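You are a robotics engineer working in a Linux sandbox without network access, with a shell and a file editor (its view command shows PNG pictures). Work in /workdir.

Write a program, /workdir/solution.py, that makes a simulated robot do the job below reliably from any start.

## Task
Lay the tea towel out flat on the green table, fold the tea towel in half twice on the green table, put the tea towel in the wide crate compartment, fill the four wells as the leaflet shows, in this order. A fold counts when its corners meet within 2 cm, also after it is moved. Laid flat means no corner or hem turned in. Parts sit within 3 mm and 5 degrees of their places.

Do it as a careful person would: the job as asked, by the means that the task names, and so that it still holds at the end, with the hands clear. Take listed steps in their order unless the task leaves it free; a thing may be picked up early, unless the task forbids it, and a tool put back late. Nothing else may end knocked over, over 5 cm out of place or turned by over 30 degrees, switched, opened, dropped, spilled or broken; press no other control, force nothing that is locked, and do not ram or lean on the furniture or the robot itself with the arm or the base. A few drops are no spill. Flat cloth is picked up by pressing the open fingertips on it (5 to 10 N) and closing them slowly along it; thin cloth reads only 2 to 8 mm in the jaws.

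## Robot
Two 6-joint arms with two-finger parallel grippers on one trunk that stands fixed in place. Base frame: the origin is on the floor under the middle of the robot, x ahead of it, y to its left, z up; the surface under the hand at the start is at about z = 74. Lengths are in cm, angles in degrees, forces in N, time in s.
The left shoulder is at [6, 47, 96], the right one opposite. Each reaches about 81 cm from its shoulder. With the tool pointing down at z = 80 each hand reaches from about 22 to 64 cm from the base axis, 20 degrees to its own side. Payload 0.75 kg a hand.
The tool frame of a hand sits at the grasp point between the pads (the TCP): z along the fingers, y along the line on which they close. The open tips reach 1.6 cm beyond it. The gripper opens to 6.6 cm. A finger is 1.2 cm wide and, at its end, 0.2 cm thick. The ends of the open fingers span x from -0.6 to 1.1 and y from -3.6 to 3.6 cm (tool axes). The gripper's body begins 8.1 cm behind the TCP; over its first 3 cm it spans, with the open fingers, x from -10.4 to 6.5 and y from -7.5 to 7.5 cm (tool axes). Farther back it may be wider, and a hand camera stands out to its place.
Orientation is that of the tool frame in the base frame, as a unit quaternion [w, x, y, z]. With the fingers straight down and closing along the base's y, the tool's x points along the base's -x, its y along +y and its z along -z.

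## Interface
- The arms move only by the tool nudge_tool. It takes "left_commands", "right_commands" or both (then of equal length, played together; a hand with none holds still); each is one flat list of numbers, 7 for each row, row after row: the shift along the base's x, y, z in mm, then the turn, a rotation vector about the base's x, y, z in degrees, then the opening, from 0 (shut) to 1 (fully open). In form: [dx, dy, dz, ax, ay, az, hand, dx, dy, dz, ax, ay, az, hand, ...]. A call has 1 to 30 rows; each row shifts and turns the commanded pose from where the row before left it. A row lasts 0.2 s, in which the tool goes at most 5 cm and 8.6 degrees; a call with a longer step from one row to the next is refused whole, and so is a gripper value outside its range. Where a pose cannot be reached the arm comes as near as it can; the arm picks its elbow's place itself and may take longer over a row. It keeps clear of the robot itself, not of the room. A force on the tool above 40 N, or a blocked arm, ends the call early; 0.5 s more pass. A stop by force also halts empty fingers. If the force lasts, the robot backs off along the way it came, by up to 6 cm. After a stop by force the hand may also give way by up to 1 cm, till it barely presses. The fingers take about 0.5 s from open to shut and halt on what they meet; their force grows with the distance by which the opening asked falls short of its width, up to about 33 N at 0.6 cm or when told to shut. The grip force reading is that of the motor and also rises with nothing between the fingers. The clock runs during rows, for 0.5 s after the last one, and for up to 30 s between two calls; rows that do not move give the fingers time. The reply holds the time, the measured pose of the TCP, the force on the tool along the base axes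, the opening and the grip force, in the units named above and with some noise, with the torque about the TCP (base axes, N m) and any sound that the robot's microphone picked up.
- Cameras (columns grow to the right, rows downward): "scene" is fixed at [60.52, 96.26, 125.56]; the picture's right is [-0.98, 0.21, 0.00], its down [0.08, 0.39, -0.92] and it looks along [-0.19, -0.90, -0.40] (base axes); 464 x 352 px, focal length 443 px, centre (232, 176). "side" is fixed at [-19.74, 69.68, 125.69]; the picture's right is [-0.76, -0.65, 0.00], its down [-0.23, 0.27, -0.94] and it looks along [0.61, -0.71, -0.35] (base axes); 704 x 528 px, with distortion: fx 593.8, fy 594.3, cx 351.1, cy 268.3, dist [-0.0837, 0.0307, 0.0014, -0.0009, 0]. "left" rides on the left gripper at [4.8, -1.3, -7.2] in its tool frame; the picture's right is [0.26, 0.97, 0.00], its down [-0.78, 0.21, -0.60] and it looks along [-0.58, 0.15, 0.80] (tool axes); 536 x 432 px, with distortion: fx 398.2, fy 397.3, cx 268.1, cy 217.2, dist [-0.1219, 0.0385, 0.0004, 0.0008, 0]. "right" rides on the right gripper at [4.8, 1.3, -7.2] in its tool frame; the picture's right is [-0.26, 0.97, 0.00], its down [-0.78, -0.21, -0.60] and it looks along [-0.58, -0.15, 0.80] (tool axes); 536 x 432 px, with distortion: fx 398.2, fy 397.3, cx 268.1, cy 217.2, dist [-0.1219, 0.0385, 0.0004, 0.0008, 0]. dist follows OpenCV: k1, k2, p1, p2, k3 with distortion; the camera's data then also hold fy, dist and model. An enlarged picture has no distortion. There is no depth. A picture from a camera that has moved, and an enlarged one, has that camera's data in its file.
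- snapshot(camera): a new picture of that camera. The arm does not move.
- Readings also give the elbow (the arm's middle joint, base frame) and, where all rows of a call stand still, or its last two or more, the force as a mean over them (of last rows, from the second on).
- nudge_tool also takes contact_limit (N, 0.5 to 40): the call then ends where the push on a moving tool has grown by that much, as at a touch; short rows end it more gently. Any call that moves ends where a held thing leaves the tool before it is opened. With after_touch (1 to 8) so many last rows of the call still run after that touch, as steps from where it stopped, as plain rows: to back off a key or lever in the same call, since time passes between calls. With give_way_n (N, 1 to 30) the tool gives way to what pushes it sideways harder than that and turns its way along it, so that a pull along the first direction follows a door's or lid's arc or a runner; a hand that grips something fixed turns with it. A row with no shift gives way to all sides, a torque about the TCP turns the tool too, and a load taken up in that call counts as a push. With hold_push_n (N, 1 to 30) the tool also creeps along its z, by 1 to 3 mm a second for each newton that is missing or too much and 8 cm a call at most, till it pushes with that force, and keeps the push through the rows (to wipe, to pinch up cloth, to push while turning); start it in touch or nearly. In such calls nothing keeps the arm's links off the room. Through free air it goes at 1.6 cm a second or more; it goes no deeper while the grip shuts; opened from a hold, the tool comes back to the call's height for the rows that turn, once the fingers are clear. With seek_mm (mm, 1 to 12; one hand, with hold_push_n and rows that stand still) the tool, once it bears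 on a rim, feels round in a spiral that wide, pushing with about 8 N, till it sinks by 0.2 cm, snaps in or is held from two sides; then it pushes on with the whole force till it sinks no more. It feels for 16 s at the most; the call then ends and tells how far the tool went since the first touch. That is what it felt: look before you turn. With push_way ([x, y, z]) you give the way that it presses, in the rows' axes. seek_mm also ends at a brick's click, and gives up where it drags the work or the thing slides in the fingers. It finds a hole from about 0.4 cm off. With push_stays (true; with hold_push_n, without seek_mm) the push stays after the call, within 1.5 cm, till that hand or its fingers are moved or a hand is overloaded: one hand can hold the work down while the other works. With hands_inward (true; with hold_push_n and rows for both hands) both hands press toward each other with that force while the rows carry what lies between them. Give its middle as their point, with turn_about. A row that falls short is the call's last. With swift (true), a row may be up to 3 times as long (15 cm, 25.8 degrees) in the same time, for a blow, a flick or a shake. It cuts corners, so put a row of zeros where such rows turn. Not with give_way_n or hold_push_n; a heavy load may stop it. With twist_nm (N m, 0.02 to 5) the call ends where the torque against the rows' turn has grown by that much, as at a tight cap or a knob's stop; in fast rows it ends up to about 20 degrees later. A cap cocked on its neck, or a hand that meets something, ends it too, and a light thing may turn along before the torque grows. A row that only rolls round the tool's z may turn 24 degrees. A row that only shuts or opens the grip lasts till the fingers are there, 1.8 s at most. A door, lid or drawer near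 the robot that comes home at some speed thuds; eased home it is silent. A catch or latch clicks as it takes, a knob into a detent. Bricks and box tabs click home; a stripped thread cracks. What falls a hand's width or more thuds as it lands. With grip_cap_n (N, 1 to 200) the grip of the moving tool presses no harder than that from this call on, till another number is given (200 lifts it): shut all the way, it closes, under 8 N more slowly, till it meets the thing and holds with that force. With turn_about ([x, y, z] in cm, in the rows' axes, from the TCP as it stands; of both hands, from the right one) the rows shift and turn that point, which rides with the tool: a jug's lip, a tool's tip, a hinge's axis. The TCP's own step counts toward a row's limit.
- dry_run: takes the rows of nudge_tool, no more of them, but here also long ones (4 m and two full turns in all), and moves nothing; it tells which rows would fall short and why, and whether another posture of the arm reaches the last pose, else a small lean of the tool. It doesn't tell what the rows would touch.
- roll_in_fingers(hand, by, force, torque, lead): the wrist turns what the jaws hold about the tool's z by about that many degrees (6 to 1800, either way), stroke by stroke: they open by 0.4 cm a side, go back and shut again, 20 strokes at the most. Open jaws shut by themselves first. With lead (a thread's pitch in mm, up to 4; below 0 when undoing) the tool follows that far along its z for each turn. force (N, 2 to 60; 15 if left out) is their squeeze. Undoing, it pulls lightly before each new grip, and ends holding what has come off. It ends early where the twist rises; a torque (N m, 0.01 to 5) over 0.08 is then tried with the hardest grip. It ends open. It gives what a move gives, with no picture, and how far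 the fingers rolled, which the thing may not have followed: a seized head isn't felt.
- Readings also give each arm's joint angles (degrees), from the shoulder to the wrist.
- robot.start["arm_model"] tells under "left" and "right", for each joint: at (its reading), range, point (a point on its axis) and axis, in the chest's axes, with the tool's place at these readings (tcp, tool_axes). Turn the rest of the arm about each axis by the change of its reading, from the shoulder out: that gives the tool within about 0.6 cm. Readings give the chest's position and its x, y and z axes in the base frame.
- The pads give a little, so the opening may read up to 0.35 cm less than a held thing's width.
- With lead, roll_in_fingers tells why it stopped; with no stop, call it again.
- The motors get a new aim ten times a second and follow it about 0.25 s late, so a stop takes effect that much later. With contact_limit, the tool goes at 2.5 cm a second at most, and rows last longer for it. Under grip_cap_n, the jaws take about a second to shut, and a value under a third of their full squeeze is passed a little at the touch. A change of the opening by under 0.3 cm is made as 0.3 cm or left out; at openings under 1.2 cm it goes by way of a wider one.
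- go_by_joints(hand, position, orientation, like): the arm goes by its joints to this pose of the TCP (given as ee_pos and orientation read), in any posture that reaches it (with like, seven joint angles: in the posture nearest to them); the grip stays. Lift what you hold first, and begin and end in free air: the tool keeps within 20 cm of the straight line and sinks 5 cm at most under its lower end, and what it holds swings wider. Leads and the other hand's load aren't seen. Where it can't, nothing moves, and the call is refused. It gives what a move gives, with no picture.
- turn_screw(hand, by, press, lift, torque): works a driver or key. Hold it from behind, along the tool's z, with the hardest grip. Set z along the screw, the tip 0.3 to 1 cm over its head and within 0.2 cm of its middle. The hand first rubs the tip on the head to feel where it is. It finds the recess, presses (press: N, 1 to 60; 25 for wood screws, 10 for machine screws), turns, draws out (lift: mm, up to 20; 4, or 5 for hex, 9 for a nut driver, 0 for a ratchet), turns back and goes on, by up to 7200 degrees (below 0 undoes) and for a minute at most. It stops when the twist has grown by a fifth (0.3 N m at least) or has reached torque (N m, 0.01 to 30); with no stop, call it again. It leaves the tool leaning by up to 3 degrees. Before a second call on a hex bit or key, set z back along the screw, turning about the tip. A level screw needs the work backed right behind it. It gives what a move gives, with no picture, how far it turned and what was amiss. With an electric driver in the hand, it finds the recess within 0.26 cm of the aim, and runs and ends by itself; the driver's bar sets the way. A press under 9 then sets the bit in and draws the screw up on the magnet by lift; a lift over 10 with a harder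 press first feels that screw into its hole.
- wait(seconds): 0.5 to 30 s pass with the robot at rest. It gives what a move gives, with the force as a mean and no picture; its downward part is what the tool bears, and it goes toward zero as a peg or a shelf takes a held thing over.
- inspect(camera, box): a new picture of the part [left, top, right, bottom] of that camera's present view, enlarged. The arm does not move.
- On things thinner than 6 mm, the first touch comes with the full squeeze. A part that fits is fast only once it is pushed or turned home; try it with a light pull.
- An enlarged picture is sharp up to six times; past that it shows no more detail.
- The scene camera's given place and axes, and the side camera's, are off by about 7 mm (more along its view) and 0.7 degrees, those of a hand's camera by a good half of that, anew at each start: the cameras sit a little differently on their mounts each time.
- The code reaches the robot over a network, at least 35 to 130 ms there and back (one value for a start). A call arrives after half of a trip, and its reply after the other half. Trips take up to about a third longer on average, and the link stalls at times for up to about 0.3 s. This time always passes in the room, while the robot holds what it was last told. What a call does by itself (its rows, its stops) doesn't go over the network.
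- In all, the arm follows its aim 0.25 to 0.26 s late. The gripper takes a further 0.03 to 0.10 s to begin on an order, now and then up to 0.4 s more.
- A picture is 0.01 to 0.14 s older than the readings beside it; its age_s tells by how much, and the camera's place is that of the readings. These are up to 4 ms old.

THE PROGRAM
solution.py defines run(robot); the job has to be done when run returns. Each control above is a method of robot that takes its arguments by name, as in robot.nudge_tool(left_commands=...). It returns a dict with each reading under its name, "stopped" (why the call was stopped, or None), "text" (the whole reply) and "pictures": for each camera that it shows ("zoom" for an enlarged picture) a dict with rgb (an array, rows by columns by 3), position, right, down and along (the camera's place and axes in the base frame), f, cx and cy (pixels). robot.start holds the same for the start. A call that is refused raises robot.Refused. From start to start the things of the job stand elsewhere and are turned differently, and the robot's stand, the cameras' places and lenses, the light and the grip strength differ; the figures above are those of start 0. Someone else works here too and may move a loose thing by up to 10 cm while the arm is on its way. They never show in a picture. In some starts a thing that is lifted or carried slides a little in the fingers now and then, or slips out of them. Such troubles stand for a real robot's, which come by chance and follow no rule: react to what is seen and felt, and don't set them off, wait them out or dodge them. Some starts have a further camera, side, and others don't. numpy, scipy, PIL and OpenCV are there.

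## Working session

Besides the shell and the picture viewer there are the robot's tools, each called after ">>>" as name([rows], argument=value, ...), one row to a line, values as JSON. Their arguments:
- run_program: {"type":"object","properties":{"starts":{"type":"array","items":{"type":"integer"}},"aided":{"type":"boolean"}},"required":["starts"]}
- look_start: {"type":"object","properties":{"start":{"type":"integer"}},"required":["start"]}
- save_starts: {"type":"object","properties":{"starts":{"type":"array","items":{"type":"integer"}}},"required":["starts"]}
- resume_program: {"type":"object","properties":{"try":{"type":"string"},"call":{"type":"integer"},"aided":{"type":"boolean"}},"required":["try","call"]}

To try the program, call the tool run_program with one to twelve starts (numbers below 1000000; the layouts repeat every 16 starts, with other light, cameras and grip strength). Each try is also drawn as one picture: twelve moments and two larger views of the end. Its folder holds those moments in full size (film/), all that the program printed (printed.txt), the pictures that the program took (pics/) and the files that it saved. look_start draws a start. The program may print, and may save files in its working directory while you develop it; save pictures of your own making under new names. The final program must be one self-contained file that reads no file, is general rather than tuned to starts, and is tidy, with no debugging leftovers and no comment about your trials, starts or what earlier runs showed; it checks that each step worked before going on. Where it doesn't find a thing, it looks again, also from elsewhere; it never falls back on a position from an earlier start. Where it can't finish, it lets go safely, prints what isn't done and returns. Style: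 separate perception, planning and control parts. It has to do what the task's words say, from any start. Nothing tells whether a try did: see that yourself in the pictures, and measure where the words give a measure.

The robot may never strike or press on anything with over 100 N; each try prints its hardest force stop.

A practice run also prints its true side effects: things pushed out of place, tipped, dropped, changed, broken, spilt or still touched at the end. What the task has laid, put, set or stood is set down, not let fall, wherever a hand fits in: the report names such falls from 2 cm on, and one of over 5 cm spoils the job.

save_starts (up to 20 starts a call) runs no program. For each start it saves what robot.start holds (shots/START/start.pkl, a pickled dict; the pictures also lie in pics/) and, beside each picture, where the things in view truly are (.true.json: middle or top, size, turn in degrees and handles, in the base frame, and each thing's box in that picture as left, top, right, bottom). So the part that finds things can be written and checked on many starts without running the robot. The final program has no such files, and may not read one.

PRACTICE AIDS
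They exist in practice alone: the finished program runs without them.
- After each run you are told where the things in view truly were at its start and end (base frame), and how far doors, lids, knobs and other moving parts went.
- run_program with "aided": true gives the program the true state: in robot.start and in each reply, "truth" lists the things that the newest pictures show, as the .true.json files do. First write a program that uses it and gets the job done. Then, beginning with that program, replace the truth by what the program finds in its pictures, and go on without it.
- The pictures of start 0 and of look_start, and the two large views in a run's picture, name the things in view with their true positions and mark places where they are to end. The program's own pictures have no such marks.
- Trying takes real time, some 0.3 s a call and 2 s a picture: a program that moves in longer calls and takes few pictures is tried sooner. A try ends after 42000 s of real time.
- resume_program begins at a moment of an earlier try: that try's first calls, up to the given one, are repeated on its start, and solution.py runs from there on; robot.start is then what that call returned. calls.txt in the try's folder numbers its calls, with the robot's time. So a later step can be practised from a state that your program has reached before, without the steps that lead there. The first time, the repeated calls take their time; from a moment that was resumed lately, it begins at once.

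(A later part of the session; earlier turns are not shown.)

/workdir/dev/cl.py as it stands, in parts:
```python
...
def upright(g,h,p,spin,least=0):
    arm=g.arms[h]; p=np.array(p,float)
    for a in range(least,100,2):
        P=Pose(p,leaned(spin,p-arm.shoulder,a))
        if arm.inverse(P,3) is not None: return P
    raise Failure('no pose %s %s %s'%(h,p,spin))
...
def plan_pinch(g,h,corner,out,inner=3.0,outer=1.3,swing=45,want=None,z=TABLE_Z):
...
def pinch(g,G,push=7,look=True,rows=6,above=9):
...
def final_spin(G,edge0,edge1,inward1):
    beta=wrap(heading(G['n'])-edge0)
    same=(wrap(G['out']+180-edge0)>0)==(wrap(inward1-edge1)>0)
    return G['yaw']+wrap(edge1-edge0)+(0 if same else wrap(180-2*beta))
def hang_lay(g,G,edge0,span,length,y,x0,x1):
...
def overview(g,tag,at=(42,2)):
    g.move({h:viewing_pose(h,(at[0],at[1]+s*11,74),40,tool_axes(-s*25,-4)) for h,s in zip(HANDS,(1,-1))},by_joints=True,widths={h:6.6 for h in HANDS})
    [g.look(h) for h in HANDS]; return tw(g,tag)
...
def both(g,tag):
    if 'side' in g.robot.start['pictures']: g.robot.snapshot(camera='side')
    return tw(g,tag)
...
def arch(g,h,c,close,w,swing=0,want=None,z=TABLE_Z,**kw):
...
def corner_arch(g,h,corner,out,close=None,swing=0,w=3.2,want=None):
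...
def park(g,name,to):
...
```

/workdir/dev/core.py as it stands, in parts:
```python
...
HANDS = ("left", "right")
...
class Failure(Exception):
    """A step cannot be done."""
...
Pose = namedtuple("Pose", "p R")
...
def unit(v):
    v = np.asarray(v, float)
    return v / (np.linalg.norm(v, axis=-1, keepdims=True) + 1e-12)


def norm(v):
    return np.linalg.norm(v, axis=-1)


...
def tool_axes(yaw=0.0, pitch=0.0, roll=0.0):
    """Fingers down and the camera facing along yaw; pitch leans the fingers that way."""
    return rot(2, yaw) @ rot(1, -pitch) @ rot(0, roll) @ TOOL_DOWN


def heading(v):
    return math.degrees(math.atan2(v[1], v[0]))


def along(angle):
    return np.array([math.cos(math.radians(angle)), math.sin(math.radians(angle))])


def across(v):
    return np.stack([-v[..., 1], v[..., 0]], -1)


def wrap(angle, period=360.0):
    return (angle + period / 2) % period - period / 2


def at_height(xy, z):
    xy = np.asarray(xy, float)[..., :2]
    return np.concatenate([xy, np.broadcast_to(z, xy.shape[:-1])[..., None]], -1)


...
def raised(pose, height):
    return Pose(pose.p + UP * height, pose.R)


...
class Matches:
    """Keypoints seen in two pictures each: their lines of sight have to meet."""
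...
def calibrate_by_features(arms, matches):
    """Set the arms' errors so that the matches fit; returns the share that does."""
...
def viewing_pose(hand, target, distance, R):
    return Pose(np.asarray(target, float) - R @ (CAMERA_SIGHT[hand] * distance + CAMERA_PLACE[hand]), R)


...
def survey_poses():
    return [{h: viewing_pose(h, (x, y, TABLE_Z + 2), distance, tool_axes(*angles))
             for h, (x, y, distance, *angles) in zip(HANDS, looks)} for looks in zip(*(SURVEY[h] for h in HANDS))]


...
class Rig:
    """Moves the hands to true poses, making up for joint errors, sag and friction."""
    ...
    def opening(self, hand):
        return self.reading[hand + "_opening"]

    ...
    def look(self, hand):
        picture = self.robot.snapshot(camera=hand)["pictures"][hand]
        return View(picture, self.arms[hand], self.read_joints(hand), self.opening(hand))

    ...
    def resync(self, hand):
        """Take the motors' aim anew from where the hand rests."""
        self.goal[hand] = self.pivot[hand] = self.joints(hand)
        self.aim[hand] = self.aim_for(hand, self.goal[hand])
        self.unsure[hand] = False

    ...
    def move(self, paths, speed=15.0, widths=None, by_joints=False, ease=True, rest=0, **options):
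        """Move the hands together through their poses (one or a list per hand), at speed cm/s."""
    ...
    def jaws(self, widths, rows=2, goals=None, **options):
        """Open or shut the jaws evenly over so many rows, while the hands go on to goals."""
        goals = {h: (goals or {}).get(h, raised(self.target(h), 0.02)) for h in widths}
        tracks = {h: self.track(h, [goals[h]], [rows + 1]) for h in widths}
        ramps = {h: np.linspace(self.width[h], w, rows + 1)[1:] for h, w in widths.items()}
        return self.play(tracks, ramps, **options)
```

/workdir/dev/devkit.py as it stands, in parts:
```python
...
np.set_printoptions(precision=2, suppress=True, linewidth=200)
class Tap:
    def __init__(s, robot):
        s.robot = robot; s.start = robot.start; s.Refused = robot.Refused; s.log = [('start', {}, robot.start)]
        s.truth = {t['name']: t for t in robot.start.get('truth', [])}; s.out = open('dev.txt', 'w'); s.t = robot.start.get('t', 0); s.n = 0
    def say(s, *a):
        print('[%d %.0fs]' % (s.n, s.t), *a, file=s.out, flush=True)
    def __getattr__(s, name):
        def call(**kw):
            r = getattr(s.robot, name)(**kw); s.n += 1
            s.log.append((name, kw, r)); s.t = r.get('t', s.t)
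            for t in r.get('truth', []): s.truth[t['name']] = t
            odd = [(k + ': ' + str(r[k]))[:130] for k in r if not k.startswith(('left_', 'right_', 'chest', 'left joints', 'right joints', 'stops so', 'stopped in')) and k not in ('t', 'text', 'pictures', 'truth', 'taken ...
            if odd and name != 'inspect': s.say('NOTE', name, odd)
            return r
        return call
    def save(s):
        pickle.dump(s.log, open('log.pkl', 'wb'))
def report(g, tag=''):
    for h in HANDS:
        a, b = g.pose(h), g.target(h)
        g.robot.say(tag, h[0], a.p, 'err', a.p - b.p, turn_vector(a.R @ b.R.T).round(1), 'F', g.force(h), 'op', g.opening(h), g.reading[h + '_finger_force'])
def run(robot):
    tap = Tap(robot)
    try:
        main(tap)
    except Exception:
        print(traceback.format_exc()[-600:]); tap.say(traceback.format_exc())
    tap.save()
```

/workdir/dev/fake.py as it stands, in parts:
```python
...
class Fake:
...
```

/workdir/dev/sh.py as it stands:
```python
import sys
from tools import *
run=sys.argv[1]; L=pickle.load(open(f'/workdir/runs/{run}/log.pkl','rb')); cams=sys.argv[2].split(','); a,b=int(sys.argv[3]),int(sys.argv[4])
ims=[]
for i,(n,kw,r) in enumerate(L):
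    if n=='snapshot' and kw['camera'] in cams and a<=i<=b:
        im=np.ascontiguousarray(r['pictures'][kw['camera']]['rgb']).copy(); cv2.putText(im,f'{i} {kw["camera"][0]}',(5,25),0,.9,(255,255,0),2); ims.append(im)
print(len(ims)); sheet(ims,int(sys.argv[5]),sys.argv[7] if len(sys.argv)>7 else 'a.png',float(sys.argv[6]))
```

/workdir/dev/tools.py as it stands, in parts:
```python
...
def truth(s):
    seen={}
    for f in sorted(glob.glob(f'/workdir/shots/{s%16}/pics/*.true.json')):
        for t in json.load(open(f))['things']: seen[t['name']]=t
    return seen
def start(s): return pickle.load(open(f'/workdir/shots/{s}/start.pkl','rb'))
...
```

```bash
cd /workdir; for s in 3 5 15; do echo == $s; grep -E "TRY|STUDY|FLAT|open |NOTE" runs/010_start$s/dev.txt | sed 's/np.float64//g' | cut -c1-170; done
```

```text
== 3
[18 40s] TRY 0 {'left': (0.2, 4.6, 3), 'right': (0.24, 4.6, 0)}
[20 46s] hang open 0.11 top 119.3 [[25.0, -18.4, 77.5], [24.6, 11.7, 78.4], [29.2, 10.4, 117.2], [28.0, -15.2, 116.8]]
[25 56s] let go open 0.48 top 98.4 [[36.5, -18.0, 74.1], [27.5, 11.8, 74.1], [53.8, 10.1, 96.5], [53.4, -3.1, 74.4]]
[31 68s] TRY 0 {'right': (0.24, 4.6, 9)}
[33 74s] hang open 0.15 top 106.1 [[64.0, -18.5, 78.9], [61.0, -13.3, 102.6], [58.9, 25.2, 103.2], [59.9, 26.2, 75.7]]
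[36 79s] laid open 0.95 top 77.7 [[55.2, -17.1, 74.1], [27.7, -14.1, 74.1], [26.5, 25.8, 75.0], [55.3, 28.0, 74.3]]
[42 87s] lay2 open 0.97 top 75.4 [[54.9, -16.9, 74.1], [24.6, -15.0, 74.1], [24.7, 28.1, 74.1], [55.4, 28.1, 74.2]]
[42 87s] FLAT CALL 42
[48 103s] NOTE nudge_tool ['stopped: stopped in row 4 (right hand): the held thing left the tool; the commanded pose is now the measured one']
[48 103s] STUDY a 3.2 7 6 [0.0, 0.0] [0, 0]
[52 110s] after open 0.99 top 75.1 [[55.1, -17.5, 74.1], [24.6, -16.1, 74.1], [24.5, 28.3, 74.4], [55.5, 27.9, 74.2]]
[58 126s] STUDY a 4.5 7 6 [0.22, 0.24] [0, 0]
[62 131s] after open 0.98 top 75.4 [[55.8, -17.3, 74.1], [26.1, -17.4, 74.1], [24.6, 27.2, 74.4], [55.6, 27.8, 74.2]]
[68 147s] STUDY a 6.4 7 6 [0.22, 0.26] [0, 0]
[74 152s] after open 0.97 top 75.0 [[56.2, -16.6, 74.1], [26.6, -17.2, 74.1], [24.6, 27.2, 74.3], [55.2, 28.5, 74.2]]
[80 161s] STUDY a 4.5 4 6 [0.0, 0.22] [0, 0]
[84 167s] after open 0.99 top 75.1 [[55.5, -16.1, 74.1], [25.2, -15.7, 74.1], [24.2, 29.1, 74.4], [55.5, 29.1, 74.3]]
[90 183s] STUDY a 4.5 11 6 [0.0, 0.22] [0, 0]
[94 203s] after open 0.98 top 75.0 [[55.8, -15.1, 74.1], [25.3, -14.4, 74.1], [25.2, 30.5, 74.3], [56.3, 30.0, 74.2]]
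[100 221s] STUDY a 4.5 7 14 [0.22, 0.24] [0, 0]
[104 226s] after open 0.97 top 75.2 [[54.8, -15.9, 74.1], [24.5, -15.0, 74.1], [25.7, 29.7, 74.2], [55.8, 29.1, 74.2]]
[110 241s] STUDY s 4 7 6 [0.2, 0.22] [0, 0]
[116 246s] after open 0.96 top 75.6 [[53.9, -15.6, 74.1], [24.3, -14.3, 74.1], [25.5, 30.1, 74.1], [54.8, 29.8, 74.2]]
[122 257s] STUDY s 5.5 7 6 [0.32, 0.24] [0, 0]
[128 262s] after open 0.96 top 75.6 [[54.0, -15.2, 74.1], [24.4, -14.6, 74.1], [24.7, 30.5, 74.2], [54.4, 29.8, 74.2]]
[134 272s] STUDY s 4 4 6 [0.22, 0.18] [0, 0]
[138 278s] after open 0.95 top 75.4 [[53.4, -15.1, 74.1], [24.5, -14.3, 74.1], [25.2, 30.6, 74.1], [54.4, 30.1, 74.2]]
[143 286s] NOTE nudge_tool ['stopped: stopped in row 13 (right hand): the held thing left the tool; the commanded pose is now the measured one']
[144 288s] STUDY s 4 7 14 [0.0, 0.18] [0, 0]
[148 294s] after open 0.97 top 75.2 [[54.0, -15.5, 74.1], [24.5, -15.0, 74.1], [24.5, 29.7, 74.2], [54.5, 29.6, 74.2]]
[154 316s] STUDY a 3.2 7 14 [0.22, 0.0] [0, 0]
[158 326s] after open 0.96 top 74.9 [[54.5, -14.1, 74.1], [24.9, -14.1, 74.1], [24.7, 30.6, 74.2], [54.9, 30.7, 74.1]]
[162 329s] end open 0.96 top 74.9 [[54.5, -14.1, 74.1], [24.9, -14.1, 74.1], [24.7, 30.6, 74.2], [54.9, 30.7, 74.1]]
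== 5
[18 40s] TRY 0 {'left': (0.0, 4.6, 0), 'right': (0.26, 4.6, 12)}
[20 40s] retry open 0.28 top 80.7 [[38.0, 18.7, 74.1], [46.6, 19.0, 74.1], [60.5, 19.5, 76.7], [49.5, -4.0, 74.1]]
[26 57s] TRY 1 {'left': (0.18, (4.3), 6)}
[28 63s] hang open 0.12 top 120.9 [[28.9, -18.9, 79.0], [26.8, 4.8, 76.0], [27.8, 9.4, 120.9], [30.0, -15.9, 116.3]]
[33 74s] let go open 0.44 top 99.8 [[35.6, -18.3, 74.1], [26.4, 5.2, 74.1], [51.9, 9.4, 99.8], [58.2, 10.6, 74.1]]
[38 84s] TRY 0 {'right': (0.22, 4.6, 0)}
[40 90s] hang open 0.13 top 106.8 [[68.8, -15.4, 79.6], [60.6, -11.7, 103.6], [58.9, 27.1, 106.8], [59.6, 27.1, 76.3]]
[43 95s] laid open 0.95 top 77.9 [[55.7, -17.5, 74.1], [27.7, -12.7, 74.4], [27.5, 26.9, 77.9], [57.0, 27.6, 74.2]]
[49 103s] lay2 open 0.98 top 75.1 [[55.7, -17.5, 74.1], [25.1, -14.6, 74.1], [26.0, 29.1, 74.1], [56.9, 27.6, 74.2]]
[49 103s] FLAT CALL 49
[55 116s] STUDY a 3.2 7 6 [0.0, 0.18] [0, 0]
[59 120s] after open 0.97 top 75.1 [[55.1, -19.2, 74.1], [25.0, -17.2, 74.1], [26.3, 27.3, 74.4], [56.2, 26.2, 74.2]]
[65 136s] STUDY a 4.5 7 6 [0.22, 0.35] [0, 0]
[69 142s] after open 0.97 top 75.3 [[55.2, -19.3, 74.1], [24.9, -16.5, 74.1], [26.8, 27.9, 74.1], [56.6, 25.8, 74.1]]
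[75 157s] STUDY a 6.4 7 6 [0.26, 0.22] [0, 0]
[81 164s] after open 0.98 top 75.2 [[55.6, -18.8, 74.1], [25.3, -16.7, 74.1], [26.2, 27.9, 74.1], [56.5, 26.1, 74.1]]
[87 182s] STUDY a 4.5 4 6 [0.22, 0.22] [0, 0]
[91 187s] after open 0.98 top 75.3 [[56.0, -18.7, 74.1], [25.4, -16.7, 74.1], [26.1, 27.6, 74.1], [56.3, 26.5, 74.1]]
[97 204s] STUDY a 4.5 11 6 [0.22, 0.0] [0, 0]
[101 209s] after open 0.97 top 75.3 [[56.2, -19.6, 74.1], [25.6, -17.3, 74.1], [26.4, 26.8, 74.1], [56.4, 25.5, 74.1]]
[107 227s] STUDY a 4.5 7 14 [0.24, 0.24] [0, 0]
[111 232s] after open 0.97 top 75.1 [[56.2, -18.9, 74.1], [25.7, -16.9, 74.1], [26.6, 27.6, 74.1], [56.6, 25.7, 74.1]]
[116 240s] NOTE nudge_tool ['stopped: stopped in row 9 (right hand): the held thing left the tool; the commanded pose is now the measured one']
[117 242s] STUDY s 4 7 6 [0.15, 0.22] [0, 0]
[123 252s] after open 0.97 top 75.2 [[55.6, -18.7, 74.1], [25.6, -16.8, 74.1], [26.5, 27.2, 74.1], [56.3, 26.5, 74.1]]
[129 268s] STUDY s 5.5 7 6 [0.24, 0.24] [0, 0]
[135 273s] after open 0.96 top 75.5 [[55.8, -18.1, 74.1], [25.6, -17.1, 74.1], [26.6, 27.8, 74.1], [56.1, 26.3, 74.1]]
[141 293s] STUDY s 4 4 6 [0.0, 0.24] [0, 0]
[145 303s] after open 0.96 top 75.5 [[54.6, -20.2, 74.1], [25.8, -19.1, 74.1], [25.6, 25.6, 74.1], [55.8, 25.2, 74.2]]
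[150 311s] NOTE nudge_tool ['stopped: stopped in row 12 (left hand): the held thing left the tool; the commanded pose is now the measured one']
[151 313s] STUDY s 4 7 14 [0.2, 0.22] [0, 0]
[155 317s] after open 0.96 top 75.1 [[55.0, -19.8, 74.1], [25.6, -18.7, 74.1], [25.3, 25.4, 74.1], [55.3, 25.7, 74.1]]
[161 343s] STUDY a 3.2 7 14 [0.22, 0.0] [0, 0]
[165 348s] after open 0.97 top 75.1 [[55.9, -18.2, 74.1], [25.9, -17.8, 74.1], [26.2, 26.9, 74.1], [55.7, 27.1, 74.1]]
[169 351s] end open 0.97 top 75.1 [[55.9, -18.2, 74.1], [25.9, -17.8, 74.1], [26.2, 26.9, 74.1], [55.7, 27.1, 74.1]]
== 15
[19 45s] parked open 0.29 top 80.7 [[33.0, 2.9, 74.1], [43.7, 3.4, 74.1], [57.9, 8.6, 76.3], [47.9, -17.4, 74.1]]
[24 58s] TRY 0 {'left': (0.29, 4.6, 18), 'right': (0.21, 4.6, 0)}
[26 64s] hang open 0.15 top 119.7 [[21.8, -16.3, 79.1], [21.7, 12.5, 81.7], [28.8, 11.6, 116.8], [29.2, -14.9, 116.7]]
[31 74s] let go open 0.43 top 99.0 [[39.7, -16.0, 74.1], [29.9, 13.6, 74.1], [53.4, 11.8, 95.4], [55.3, 6.1, 74.1]]
[36 88s] TRY 0 {'right': (0.27, 4.6, 18)}
[38 94s] hang open 0.18 top 107.2 [[60.2, -14.0, 79.2], [59.4, -10.7, 105.0], [56.4, 24.9, 101.8], [59.5, 26.2, 81.0]]
[41 99s] laid open 0.84 top 78.3 [[53.1, -13.8, 74.1], [27.4, -11.0, 76.0], [24.4, 25.7, 74.1], [47.6, 25.9, 74.1]]
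[47 107s] lay2 open 0.94 top 76.0 [[53.6, -14.0, 74.1], [24.0, -14.1, 74.1], [22.0, 28.1, 74.1], [47.5, 25.7, 74.1]]
[47 107s] FLAT CALL 47
[53 120s] STUDY a 3.2 7 6 [0.18, 0.0] [0, 0]
[57 130s] after open 0.93 top 75.9 [[52.6, -13.1, 74.1], [22.0, -11.3, 74.1], [21.4, 29.3, 74.1], [47.1, 26.2, 74.1]]
[63 156s] STUDY a 4.5 7 6 [0.2, 0.2] [0, 0]
[67 162s] after open 0.92 top 75.4 [[52.6, -13.0, 74.1], [22.8, -12.0, 74.1], [21.7, 31.1, 74.1], [46.7, 25.6, 74.1]]
[73 182s] STUDY a 6.4 7 6 [0.2, 0.25] [0, 0]
[79 197s] after open 0.94 top 75.0 [[53.5, -12.8, 74.1], [23.5, -12.6, 74.1], [21.1, 31.4, 74.1], [45.9, 26.0, 74.1]]
[85 213s] STUDY a 4.5 4 6 [0.21, 0.22] [0, 0]
[89 218s] after open 0.95 top 75.0 [[53.3, -13.2, 74.1], [23.1, -13.1, 74.1], [20.5, 31.2, 74.1], [45.5, 26.0, 74.1]]
[95 234s] STUDY a 4.5 11 6 [0.2, 0.22] [0, 0]
[99 239s] after open 0.96 top 75.1 [[53.3, -14.5, 74.1], [23.0, -13.4, 74.1], [21.0, 30.6, 74.1], [45.9, 25.0, 74.1]]
[104 250s] NOTE nudge_tool ['stopped: stopped in row 16 (left hand): the held thing left the tool; the commanded pose is now the measured one']
[105 252s] STUDY a 4.5 7 14 [0.2, 0.21] [0, 0]
[109 263s] after open 0.96 top 75.1 [[54.2, -14.5, 74.1], [23.5, -14.6, 74.1], [21.0, 29.8, 74.1], [45.8, 24.5, 74.1]]
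[115 274s] STUDY s 4 7 6 [0.25, 0.22] [0, 0]
[121 280s] after open 0.95 top 75.0 [[54.1, -14.7, 74.1], [24.9, -13.2, 74.1], [21.1, 29.3, 74.1], [46.0, 24.4, 74.1]]
[127 300s] STUDY s 5.5 7 6 [0.25, 0.24] [0, 0]
[133 306s] after open 0.91 top 75.6 [[54.5, -15.8, 74.1], [25.2, -13.6, 74.1], [22.7, 29.4, 74.1], [45.4, 22.0, 74.1]]
[139 318s] STUDY s 4 4 6 [0.22, 0.22] [0, 0]
[143 322s] after open 0.92 top 76.1 [[52.4, -18.1, 74.1], [25.1, -14.7, 74.1], [22.4, 28.6, 74.1], [46.2, 21.1, 74.1]]
[149 351s] STUDY s 4 7 14 [0.21, 0.22] [0, 0]
[153 356s] after open 0.93 top 75.9 [[52.5, -17.3, 74.1], [24.6, -13.8, 74.1], [22.7, 29.2, 74.1], [46.6, 21.8, 74.1]]
[159 385s] STUDY a 3.2 7 14 [0.2, 0.0] [0, 0]
[163 390s] after open 0.93 top 76.2 [[54.0, -14.6, 74.1], [25.0, -12.8, 74.1], [22.9, 30.4, 74.1], [46.0, 23.9, 74.1]]
[167 393s] end open 0.93 top 76.2 [[54.0, -14.6, 74.1], [25.0, -12.8, 74.1], [22.9, 30.4, 74.1], [46.0, 23.9, 74.1]]
```

View /workdir/runs/010_start15/film.png

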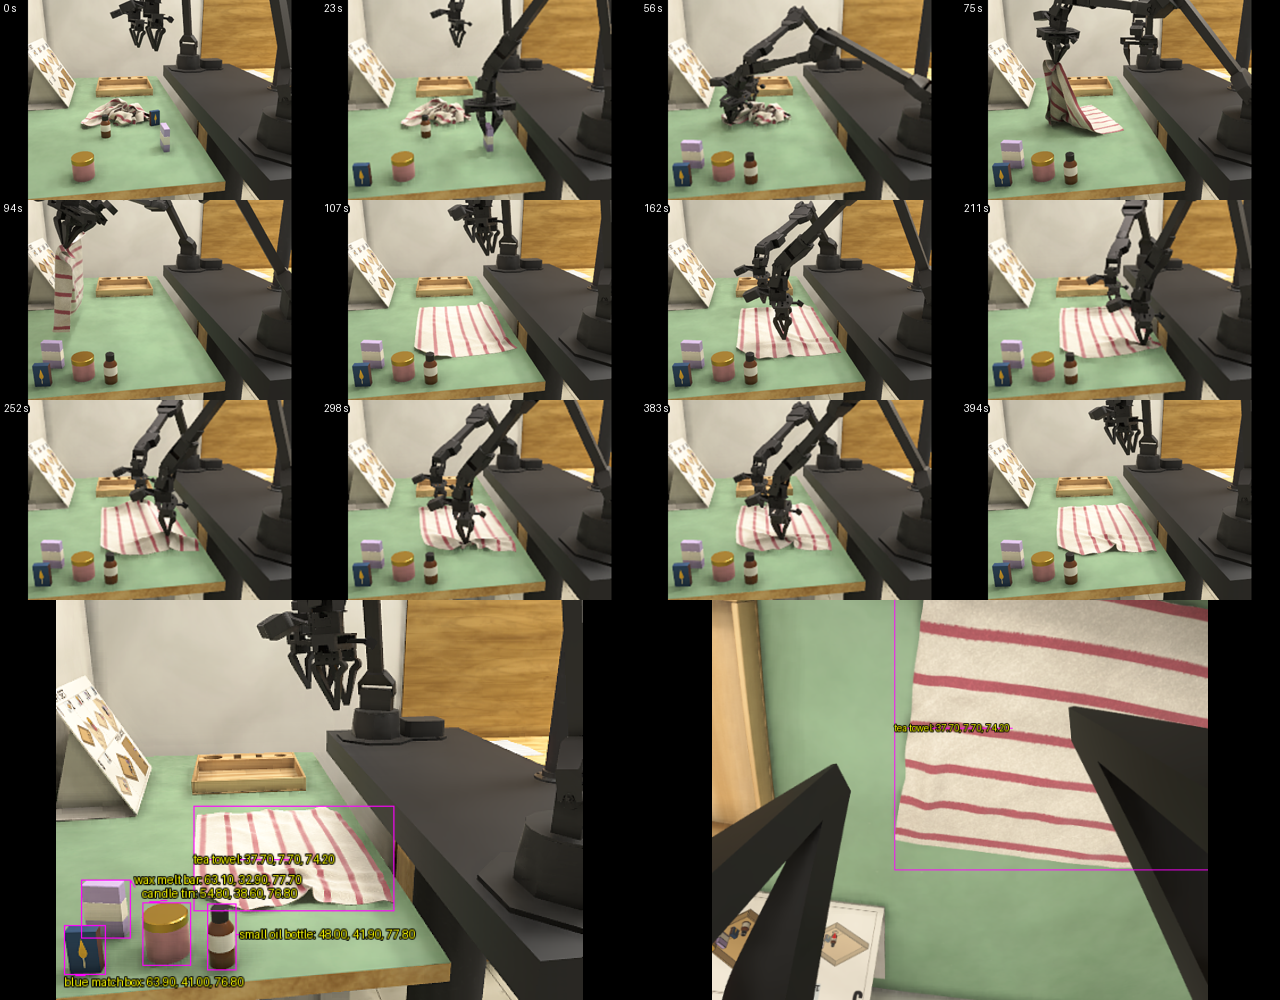

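```bash
cd /workdir; ls -l --time-style=full-iso dev/e8.py solution.py runs/010_start*/{log.pkl,film.png,calls.txt} runs/009_start*/log.pkl | cut -c30-; sed -n 1,60p runs/010_start15/calls.txt | paste - - - -; cd dev; python3 sh.py 010_start15 scene,side 20 48 3 0.8
```

```text
3487 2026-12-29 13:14:01.920150924 +0000 dev/e8.py
7534 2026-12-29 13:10:33.068160304 +0000 runs/009_start15/log.pkl
5914 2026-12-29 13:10:13.304161191 +0000 runs/009_start3/log.pkl
2342 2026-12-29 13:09:31.416163072 +0000 runs/009_start5/log.pkl
3629 1970-01-01 00:00:00.000000000 +0000 runs/010_start15/calls.txt
1296 1970-01-01 00:00:00.000000000 +0000 runs/010_start15/film.png
8939 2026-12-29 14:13:19.607991153 +0000 runs/010_start15/log.pkl
3511 1970-01-01 00:00:00.000000000 +0000 runs/010_start3/calls.txt
5565 1970-01-01 00:00:00.000000000 +0000 runs/010_start3/film.png
6985 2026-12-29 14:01:07.740024020 +0000 runs/010_start3/log.pkl
3668 1970-01-01 00:00:00.000000000 +0000 runs/010_start5/calls.txt
1698 1970-01-01 00:00:00.000000000 +0000 runs/010_start5/film.png
6474 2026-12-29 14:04:25.860015123 +0000 runs/010_start5/log.pkl
0319 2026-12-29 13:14:01.932150924 +0000 solution.py
1 1.6 s nudge_tool	2 3.5 s nudge_tool	3 6.5 s nudge_tool	4 12.0 s nudge_tool
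5 13.7 s nudge_tool	6 14.9 s nudge_tool	7 18.2 s nudge_tool	8 20.1 s nudge_tool
9 23.5 s nudge_tool	10 28.4 s nudge_tool	11 30.1 s nudge_tool	12 31.4 s nudge_tool
13 33.4 s nudge_tool	14 35.3 s nudge_tool	15 38.1 s nudge_tool	16 42.3 s nudge_tool
17 43.8 s nudge_tool	18 45.0 s nudge_tool	19 45.2 s snapshot	20 48.7 s nudge_tool
21 50.5 s nudge_tool	22 51.6 s nudge_tool	23 56.5 s nudge_tool	24 58.2 s nudge_tool
25 64.1 s nudge_tool	26 64.2 s snapshot	27 68.1 s nudge_tool	28 69.8 s nudge_tool
29 74.2 s nudge_tool	30 74.4 s snapshot	31 74.5 s snapshot	32 77.2 s nudge_tool
33 79.1 s nudge_tool	34 80.3 s nudge_tool	35 85.9 s nudge_tool	36 87.6 s nudge_tool
37 93.5 s nudge_tool	38 93.6 s snapshot	39 93.8 s snapshot	40 98.7 s nudge_tool
41 98.8 s snapshot	42 100.8 s nudge_tool	43 102.1 s nudge_tool	44 106.6 s nudge_tool
45 106.8 s snapshot	46 106.9 s snapshot	47 107.0 s snapshot	48 109.5 s nudge_tool
49 111.0 s nudge_tool	50 112.0 s nudge_tool	51 113.1 s nudge_tool	52 118.0 s nudge_tool
53 119.6 s nudge_tool	54 121.3 s nudge_tool	55 128.7 s nudge_tool	56 129.8 s nudge_tool
57 129.9 s snapshot	58 131.6 s nudge_tool	59 133.0 s nudge_tool	60 134.1 s nudge_tool
6
```

View /workdir/view/a.png

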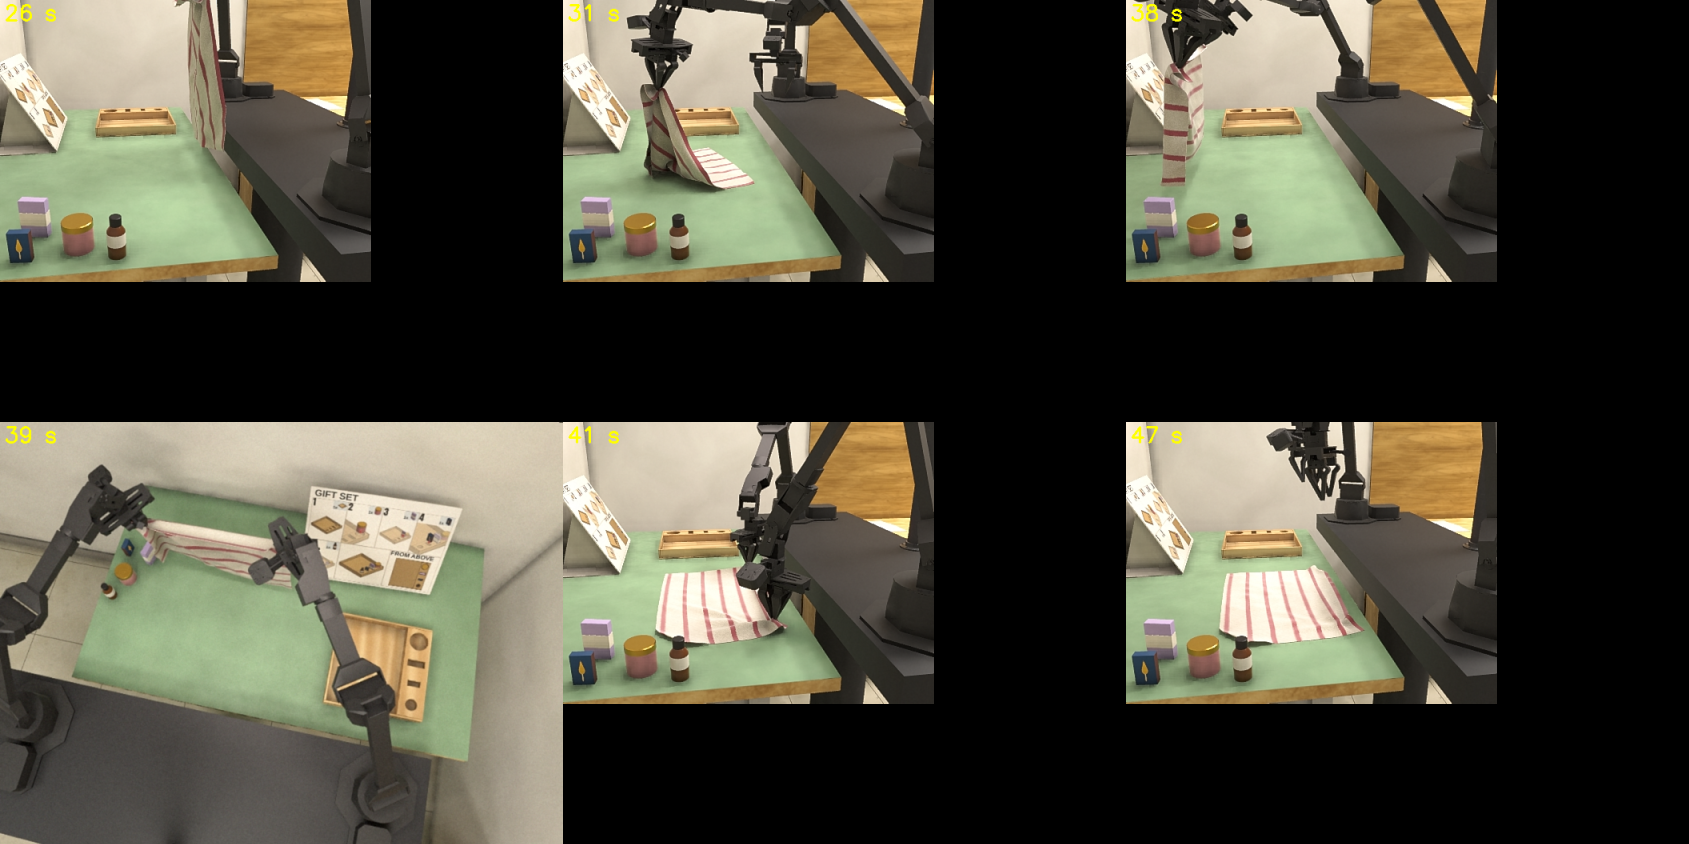

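```bash
cd /workdir; for r in 005 006 007 008 009 010; do for d in runs/${r}_*; do echo $d $(stat -c %y $d/log.pkl | cut -c12-19) first $(ls -tr --time-style=full-iso -l $d $d/pics 2>/dev/null| grep 2026 | awk '{print $7}' | sort | head -1 | cut -c1-8) birth $(stat -c %w $d/dev.txt | cut -c12-19) $(tail -1 $d/calls.txt); done; done; ls runs/010_start3 runs/010_start3/pics | head -30; nproc; uptime
```

```text
runs/005_start0 11:56:12 first 11:42:16 birth 11:42:17 56 67.5 s snapshot
runs/005_start1 11:52:48 first 11:42:15 birth 11:42:16 58 62.5 s snapshot
runs/005_start12 11:57:00 first 11:42:50 birth 11:42:51 58 69.0 s snapshot
runs/005_start13 11:44:29 first 11:42:53 birth 11:42:54 30 23.6 s snapshot
runs/005_start14 11:43:48 first 11:42:15 birth 11:42:17 30 25.9 s snapshot
runs/005_start15 11:54:27 first 11:42:14 birth 11:42:15 58 69.2 s snapshot
runs/005_start2 11:57:51 first 11:42:54 birth 11:42:55 58 74.5 s snapshot
runs/005_start3 11:58:28 first 11:42:55 birth 11:42:56 58 73.9 s snapshot
runs/005_start4 11:43:38 first 11:42:14 birth 11:42:15 30 23.9 s snapshot
runs/005_start5 11:55:14 first 11:42:16 birth 11:42:17 58 70.3 s snapshot
runs/005_start8 11:44:33 first 11:42:52 birth 11:42:53 30 26.7 s snapshot
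runs/005_start9 11:44:30 first 11:42:55 birth 11:42:56 30 23.6 s snapshot
runs/006_start1 12:25:11 first 12:19:02 birth 12:19:03 21 34.5 s snapshot
runs/006_start3 12:45:16 first 12:19:02 birth 12:19:03 99 152.2 s snapshot
runs/006_start5 12:43:31 first 12:19:02 birth 12:19:03 95 143.4 s snapshot
runs/007_start15 12:54:36 first 12:49:42 birth 12:49:43 26 46.5 s snapshot
runs/007_start3 12:53:47 first 12:49:42 birth 12:49:43 26 46.3 s snapshot
runs/007_start5 12:54:58 first 12:49:43 birth 12:49:47 36 60.3 s snapshot
runs/008_start5 13:04:29 first 12:56:15 birth 13:00:08 94 124.9 s snapshot
runs/009_start15 13:10:33 first 13:07:29 birth 13:07:30 26 63.2 s snapshot
runs/009_start3 13:10:13 first 13:07:29 birth 13:07:30 20 44.7 s snapshot
runs/009_start5 13:09:31 first 13:07:29 birth 13:07:30 20 41.0 s snapshot
runs/010_start15 14:13:19 first 13:15:02 birth 13:15:03 167 393.8 s snapshot
runs/010_start3 14:01:07 first 13:15:03 birth 13:15:04 162 329.2 s snapshot
runs/010_start5 14:04:25 first 13:15:01 birth 13:15:02 169 351.5 s snapshot
runs/010_start3:
calls.txt
dev.txt
film
film.png
log.pkl
pics
printed.txt
solution.py

runs/010_start3/pics:
000_left.json
000_left.png
000_right.json
000_right.png
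000_scene.json
000_scene.png
000_side.json
000_side.png
027_scene.json
027_scene.png
032_right.json
032_right.png
033_scene.json
033_scene.png
044_scene.json
044_scene.png
045_side.json
045_side.png
047_scene.json
2
 14:19:12 up  3:05,  0 users,  load average: 0.00, 0.01, 0.00
```

```bash
cd /workdir; python3 - <<'E'
s=open('dev/devkit.py').read()
s=s.replace("print('[%d %.0fs]' % (s.n, s.t), *a,","print('[%d %.0fs %.0fr]' % (s.n, s.t, time.time() - T0), *a,").replace("class Tap:","T0 = time.time(); np.set_printoptions(legacy='1.25')\nclass Tap:")
open('dev/devkit.py','w').write(s)
E
cat > dev/e9.py <<'E'
def sure(g,make,hands):
    G={}; todo=list(hands)
    for k in range(4):
        now={h:make(h,k) for h in todo}; pinch(g,now,look=False,above=7,rows=5); G.update(now)
        g.robot.say('TRY',k,{h:(g.opening(h),now[h]['w'],now[h]['pitch']) for h in now})
        todo=[h for h in todo if g.opening(h)<.08]
        if not todo: return G
        [g.look(h) for h in todo]; tw(g,'retry')
    raise Failure('no grip')
def corners(g): return np.array(g.robot.truth['tea towel']['own_corners'])[:,:2]
def cpinch(g,h,i,out,k):
    c=corners(g)[i]
    if k!=2: return plan_pinch(g,h,c,out,inner=3.4+.4*k,outer=1.4)
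    return corner_arch(g,h,c,out,w=5.4)
def edge(g,h,e,out,inner,w,want=None):
    G=arch(g,h,e-along(out)*(inner-w/2),out,w,0,want); G.update(inner=inner); return G
def main(robot):
    g=Rig(robot); s={'left':1,'right':-1}; N=int(os.getcwd().split('start')[-1]) if 'start' in os.getcwd() else STARTS[tuple(robot.start['left_ee_pos'])]; S=N%16; K=(N//16)*2+(S==5); V=[]
    for P in survey_poses():
        g.move(P,by_joints=True,speed=20); V+=[g.look(h) for h in HANDS]
    robot.say('cal',calibrate_by_features(g.arms,Matches(V)),N,K); pickle.dump({h:g.arms[h].errors for h in HANDS},open('cal.pkl','wb'))
    for h in HANDS: g.resync(h)
    g.move({h:Pose(np.array([34,s[h]*25,100.]),tool_axes(0)) for h in HANDS},by_joints=True,speed=20,ease=False)
    for n,to in {3:[('blue matchbox',(66,42)),('wax melt bar',(59,50)),('candle tin',(38,49))],5:[('blue matchbox',(66,38)),('wax melt bar',(48,50)),('small oil bottle',(36,50))]}[S]: park(g,n,to)
    outs={3:(65,-105),5:(62,-108)}[S]; tw(g,'parked')
    G=sure(g,lambda h,k:cpinch(g,h,2 if h=='left' else 3,outs[h=='right'],k),HANDS)
    edge0={'left':outs[0]-135,'right':outs[1]+135}; y=-2; span=25; x0=29.5; top=120
    spin={h:final_spin(G[h],edge0[h],-90*s[h],-135*s[h]) for h in G}; robot.say('spin',spin)
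    now={h:g.target(h).p for h in G}; mid=(now['left']+now['right'])/2; d=now['left']-now['right']; a0=heading(d); half=min(norm(d[:2])/2,span/2); path={h:[] for h in G}
    for t in np.linspace(0,1,11)[1:]:
        c=at_height(mid[:2]+(np.array([x0,y])-mid[:2])*t**2,mid[2]+(top-mid[2])*min(1,t*1.3))
        for h in G: path[h].append(upright(g,h,c+np.r_[along(a0+wrap(90-a0)*t)*(half+(span/2-half)*t)*s[h],0],G[h]['yaw']+(spin[h]-G[h]['yaw'])*t))
    g.move(path,speed=15,rest=4,by_joints=True); tw(g,'hang')
    g.move({h:[upright(g,h,[x0+24*t,y+s[h]*span/2,top-21*t],spin[h]) for t in np.linspace(0,1,6)[1:]] for h in G},speed=12,by_joints=True)
    g.jaws({'right':6.6})
    g.move({'right':[raised(upright(g,'right',[52,-26,101],spin['right']),0),viewing_pose('right',(30,4,74),34,tool_axes(70,12))]},by_joints=True); g.look('right'); C=tw(g,'let go')
    e=heading(C[0]-C[1]); R=sure(g,lambda h,k:cpinch(g,h,1,e+225,k),['right'])['right']
    y=10.5; span=40; x0=61; x1=29.5
    G2={'left':dict(G['left'],yaw=spin['left'],n=along(heading(G['left']['n'])+spin['left']-G['left']['yaw']),out=45),'right':R}
    if G2['left']['n']@along(45)<0: G2['left']['n']=-G2['left']['n']
    hang_lay(g,G2,{'left':180,'right':e+90},span,29.5,y,x0,x1)
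    C=overview(g,'lay2',(42,y)); robot.say('FLAT CALL',robot.n)
    # fold 1
    v=K%4; inner,w,side=[(3,4.3,2),(4,5.5,2.5),(5.7,5,2),(3.6,5,0)][v]; robot.say('FOLD1 variant',v)
    def make(h,k):
        C=corners(g); a,b=(3,0) if h=='left' else (0,3); u=unit(C[b]-C[a]); out=heading(u)+90*s[h]
        if v==3: return plan_pinch(g,h,C[a],out+45*s[h],inner=inner+.3*k,outer=1.4,swing=0,want=-45*s[h])
        return edge(g,h,C[a]+u*(side+.3*k),out,inner+.3*k,w+.3*k,-90*s[h])
    G=sure(g,make,HANDS); C=tw(g,'gripped'); robot.say('GRIP1 CALL',robot.n)
    def target(h,C):
        a,b,c=(2,1,3) if h=='left' else (1,2,0); u=unit(C[b]-C[a]); inw=across(u)*s[h]
        return C[a]+(u*side+inw*G[h]['inner'] if v<3 else (u+inw)*inner*.707)
    spin={h:G[h]['yaw']+(0 if v<3 else 90*s[h]*(-1 if abs(G[h]['yaw'])<90 else 1)) for h in G}; p0={h:g.target(h).p[:2] for h in G}; L=15-(inner if v<3 else 2.5)
    g.move({h:[upright(g,h,at_height(p0[h]+(target(h,C)-p0[h])*t,75.7+z*L),G[h]['yaw']+(spin[h]-G[h]['yaw'])*t/.8) for t,z in((.12,.35),(.3,.68),(.5,.85),(.65,.72),(.8,.5))] for h in G},speed=10,by_joints=True)
    [g.look(h) for h in G]; C=tw(g,'over')
    g.move({h:upright(g,h,at_height(target(h,C),76.6),spin[h]) for h in G},speed=7); report(g,'fold1'); [g.look(h) for h in G]; tw(g,'held1')
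    g.jaws({h:6 for h in G},4); g.move({h:raised(g.target(h),11) for h in G},speed=10,widths={h:6.6 for h in G}); [g.look(h) for h in G]; C=tw(g,'FOLD1'); robot.say('GAP1',C[0]-C[1],C[3]-C[2])
    C=overview(g,'fold1',(35,y)); robot.say('FOLD1 CALL',robot.n)
    # fold 2
    f=K%3; inner,w,side=[(3.2,4.6,7.5),(4,5.5,5),(6.2,5.5,7)][f]; robot.say('FOLD2 variant',f)
    g.move({'right':viewing_pose('right',(33,-10,74),30,tool_axes(20,5,25))},by_joints=True,ease=False)
    def make(h,k):
        C=corners(g); u=unit(C[1]-C[2]); c=(C[2]+C[3])/2
        return edge(g,h,c+across(u)*side,heading(-u),inner+.3*k,w+.3*k,0)
    G=sure(g,make,['left']); h='left'; g.move({h:raised(g.target(h),4)}); g.look(h); C=tw(g,'gripped2'); robot.say('GRIP2 CALL',robot.n); u=unit(C[2]-C[1])*0+along(G[h]['yaw']+90)
    end=lambda C:(C[0]+C[1])/2+u*G[h]['inner']-across(u)*side
    p0=g.target(h).p[:2]; L=22.5-inner
    g.move({'right':Pose(np.array([40,-38,98.]),tool_axes(30))},by_joints=True,ease=False)
    g.move({h:[upright(g,h,at_height(p0+(end(C)-p0)*t,75.7+z*L),G[h]['yaw']) for t,z in((.15,.45),(.3,.68),(.5,.85),(.65,.7),(.85,.35))]},speed=10,by_joints=True); g.look(h); C=tw(g,'over2')
    g.move({h:upright(g,h,at_height(end(C),77.2),G[h]['yaw'])},speed=7); report(g,'fold2'); g.look(h); tw(g,'held2')
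    g.jaws({h:6.4},4); g.move({h:upright(g,h,g.target(h).p+[0,2,11],G[h]['yaw'])},speed=10,widths={h:6.6}); g.look(h); C=tw(g,'FOLD2'); robot.say('GAP2',C-C[1])
    g.move({'left':Pose(np.array([36,28,100.]),tool_axes(0)),'right':viewing_pose('right',(34,-4,74),34,tool_axes(40,5))},by_joints=True); g.look('right'); robot.say('FOLD2 CALL',robot.n)
    # transfer
    t=(K//3)%3 if K<9 else K%3; inner,w,side=[(4,5.5,7),(6.6,6,7),(4,5.5,4.5)][t]; robot.say('MOVE variant',t); h='right'
    def make(h,k):
        C=corners(g); c=np.array([C[:,0].mean(),C[:,1].max()*.5+C[:,1].mean()*.5])
        return edge(g,h,c-across(u)*side,heading(-u),inner+.3*k,w+.3*k,0)
    G=sure(g,make,[h]); g.move({h:raised(g.target(h),4)}); g.look(h); C=tw(g,'gripped3'); robot.say('GRIP3 CALL',robot.n)
    box=np.array(robot.truth['wide crate compartment'].get('top',[42,-30.5,74.5]))[:2]; p=g.target(h).p; H=75.7+23-inner; yy=box[1]+(7.5-side); x1=box[0]-11.3+inner
    g.move({h:[upright(g,h,p+[0,8,8],G[h]['yaw']),upright(g,h,[p[0]+2,p[1]+10,H+5],G[h]['yaw']),upright(g,h,[box[0]+3,(yy+p[1])/2,H+6],-45),upright(g,h,[box[0]+9.5,yy,H+6],-90)]},speed=12,by_joints=True,rest=3); both(g,'hang3')
    g.move({h:[upright(g,h,[box[0]+9.5,yy,H+1],-90),upright(g,h,[x1+1,yy,80],-90),upright(g,h,[x1,yy,77.8],-90)]},speed=8,by_joints=True); both(g,'held3')
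    g.jaws({h:4.5},4); g.move({h:raised(g.target(h),12)},speed=10); C=tw(g,'MOVED'); robot.say('GAP3',C-C[1])
    g.move({h:viewing_pose(h,(*box,74),36,tool_axes(0,-5))},by_joints=True,widths={h:6.6}); g.look(h); both(g,'end')
E
cat > dev/t9.py <<'E'
from fake import *
import os
for n in(3,5,19,21,35,37):
    os.makedirs(f'/tmp/start{n}',exist_ok=True); os.chdir(f'/tmp/start{n}')
    f=Fake(n%16); sol.calibrate_by_features=lambda a,b:0; sol.Matches=lambda v:0; sol.np.set_printoptions(precision=2)
    def tw(g,tag):
        T=g.robot.truth['tea towel']; C={'let go':[(36,-17),(28,12),(53,10),(53,0)],'lay2':[(57,-12),(27,-12),(27,33),(57,33)],'FOLD1':[(27,-12),(27,-12),(27,33),(27,33)],'FOLD2':[(27,-12)]*4}.get(tag)
        if C: g.robot.truth['tea towel']=dict(T,own_corners=[list(c)+[74] for c in C])
        return np.array(g.robot.truth['tea towel']['own_corners'],float)[:,:2]
    sol.tw=tw; sol.run(f); print(n,f.t)
E
dev/build.sh dev/devkit.py dev/cals.py dev/model.py dev/cl.py dev/e9.py; cd dev; python3 t9.py 2>&1 | cut -c1-200; python3 -c "
from tools import *
print(truth(3)['wide crate compartment'])"; grep -c . ../runs/010_start3/printed.txt
```

```text
3 199.1999999999999
5 198.19999999999993
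19 197.39999999999995
21 200.1999999999999
35 198.5999999999999
37 197.19999999999993
{'name': 'wide crate compartment', 'top': [42.0, -30.5, 74.5], 'size': [20.4, 26.6], 'yaw': -90.0}
0
```

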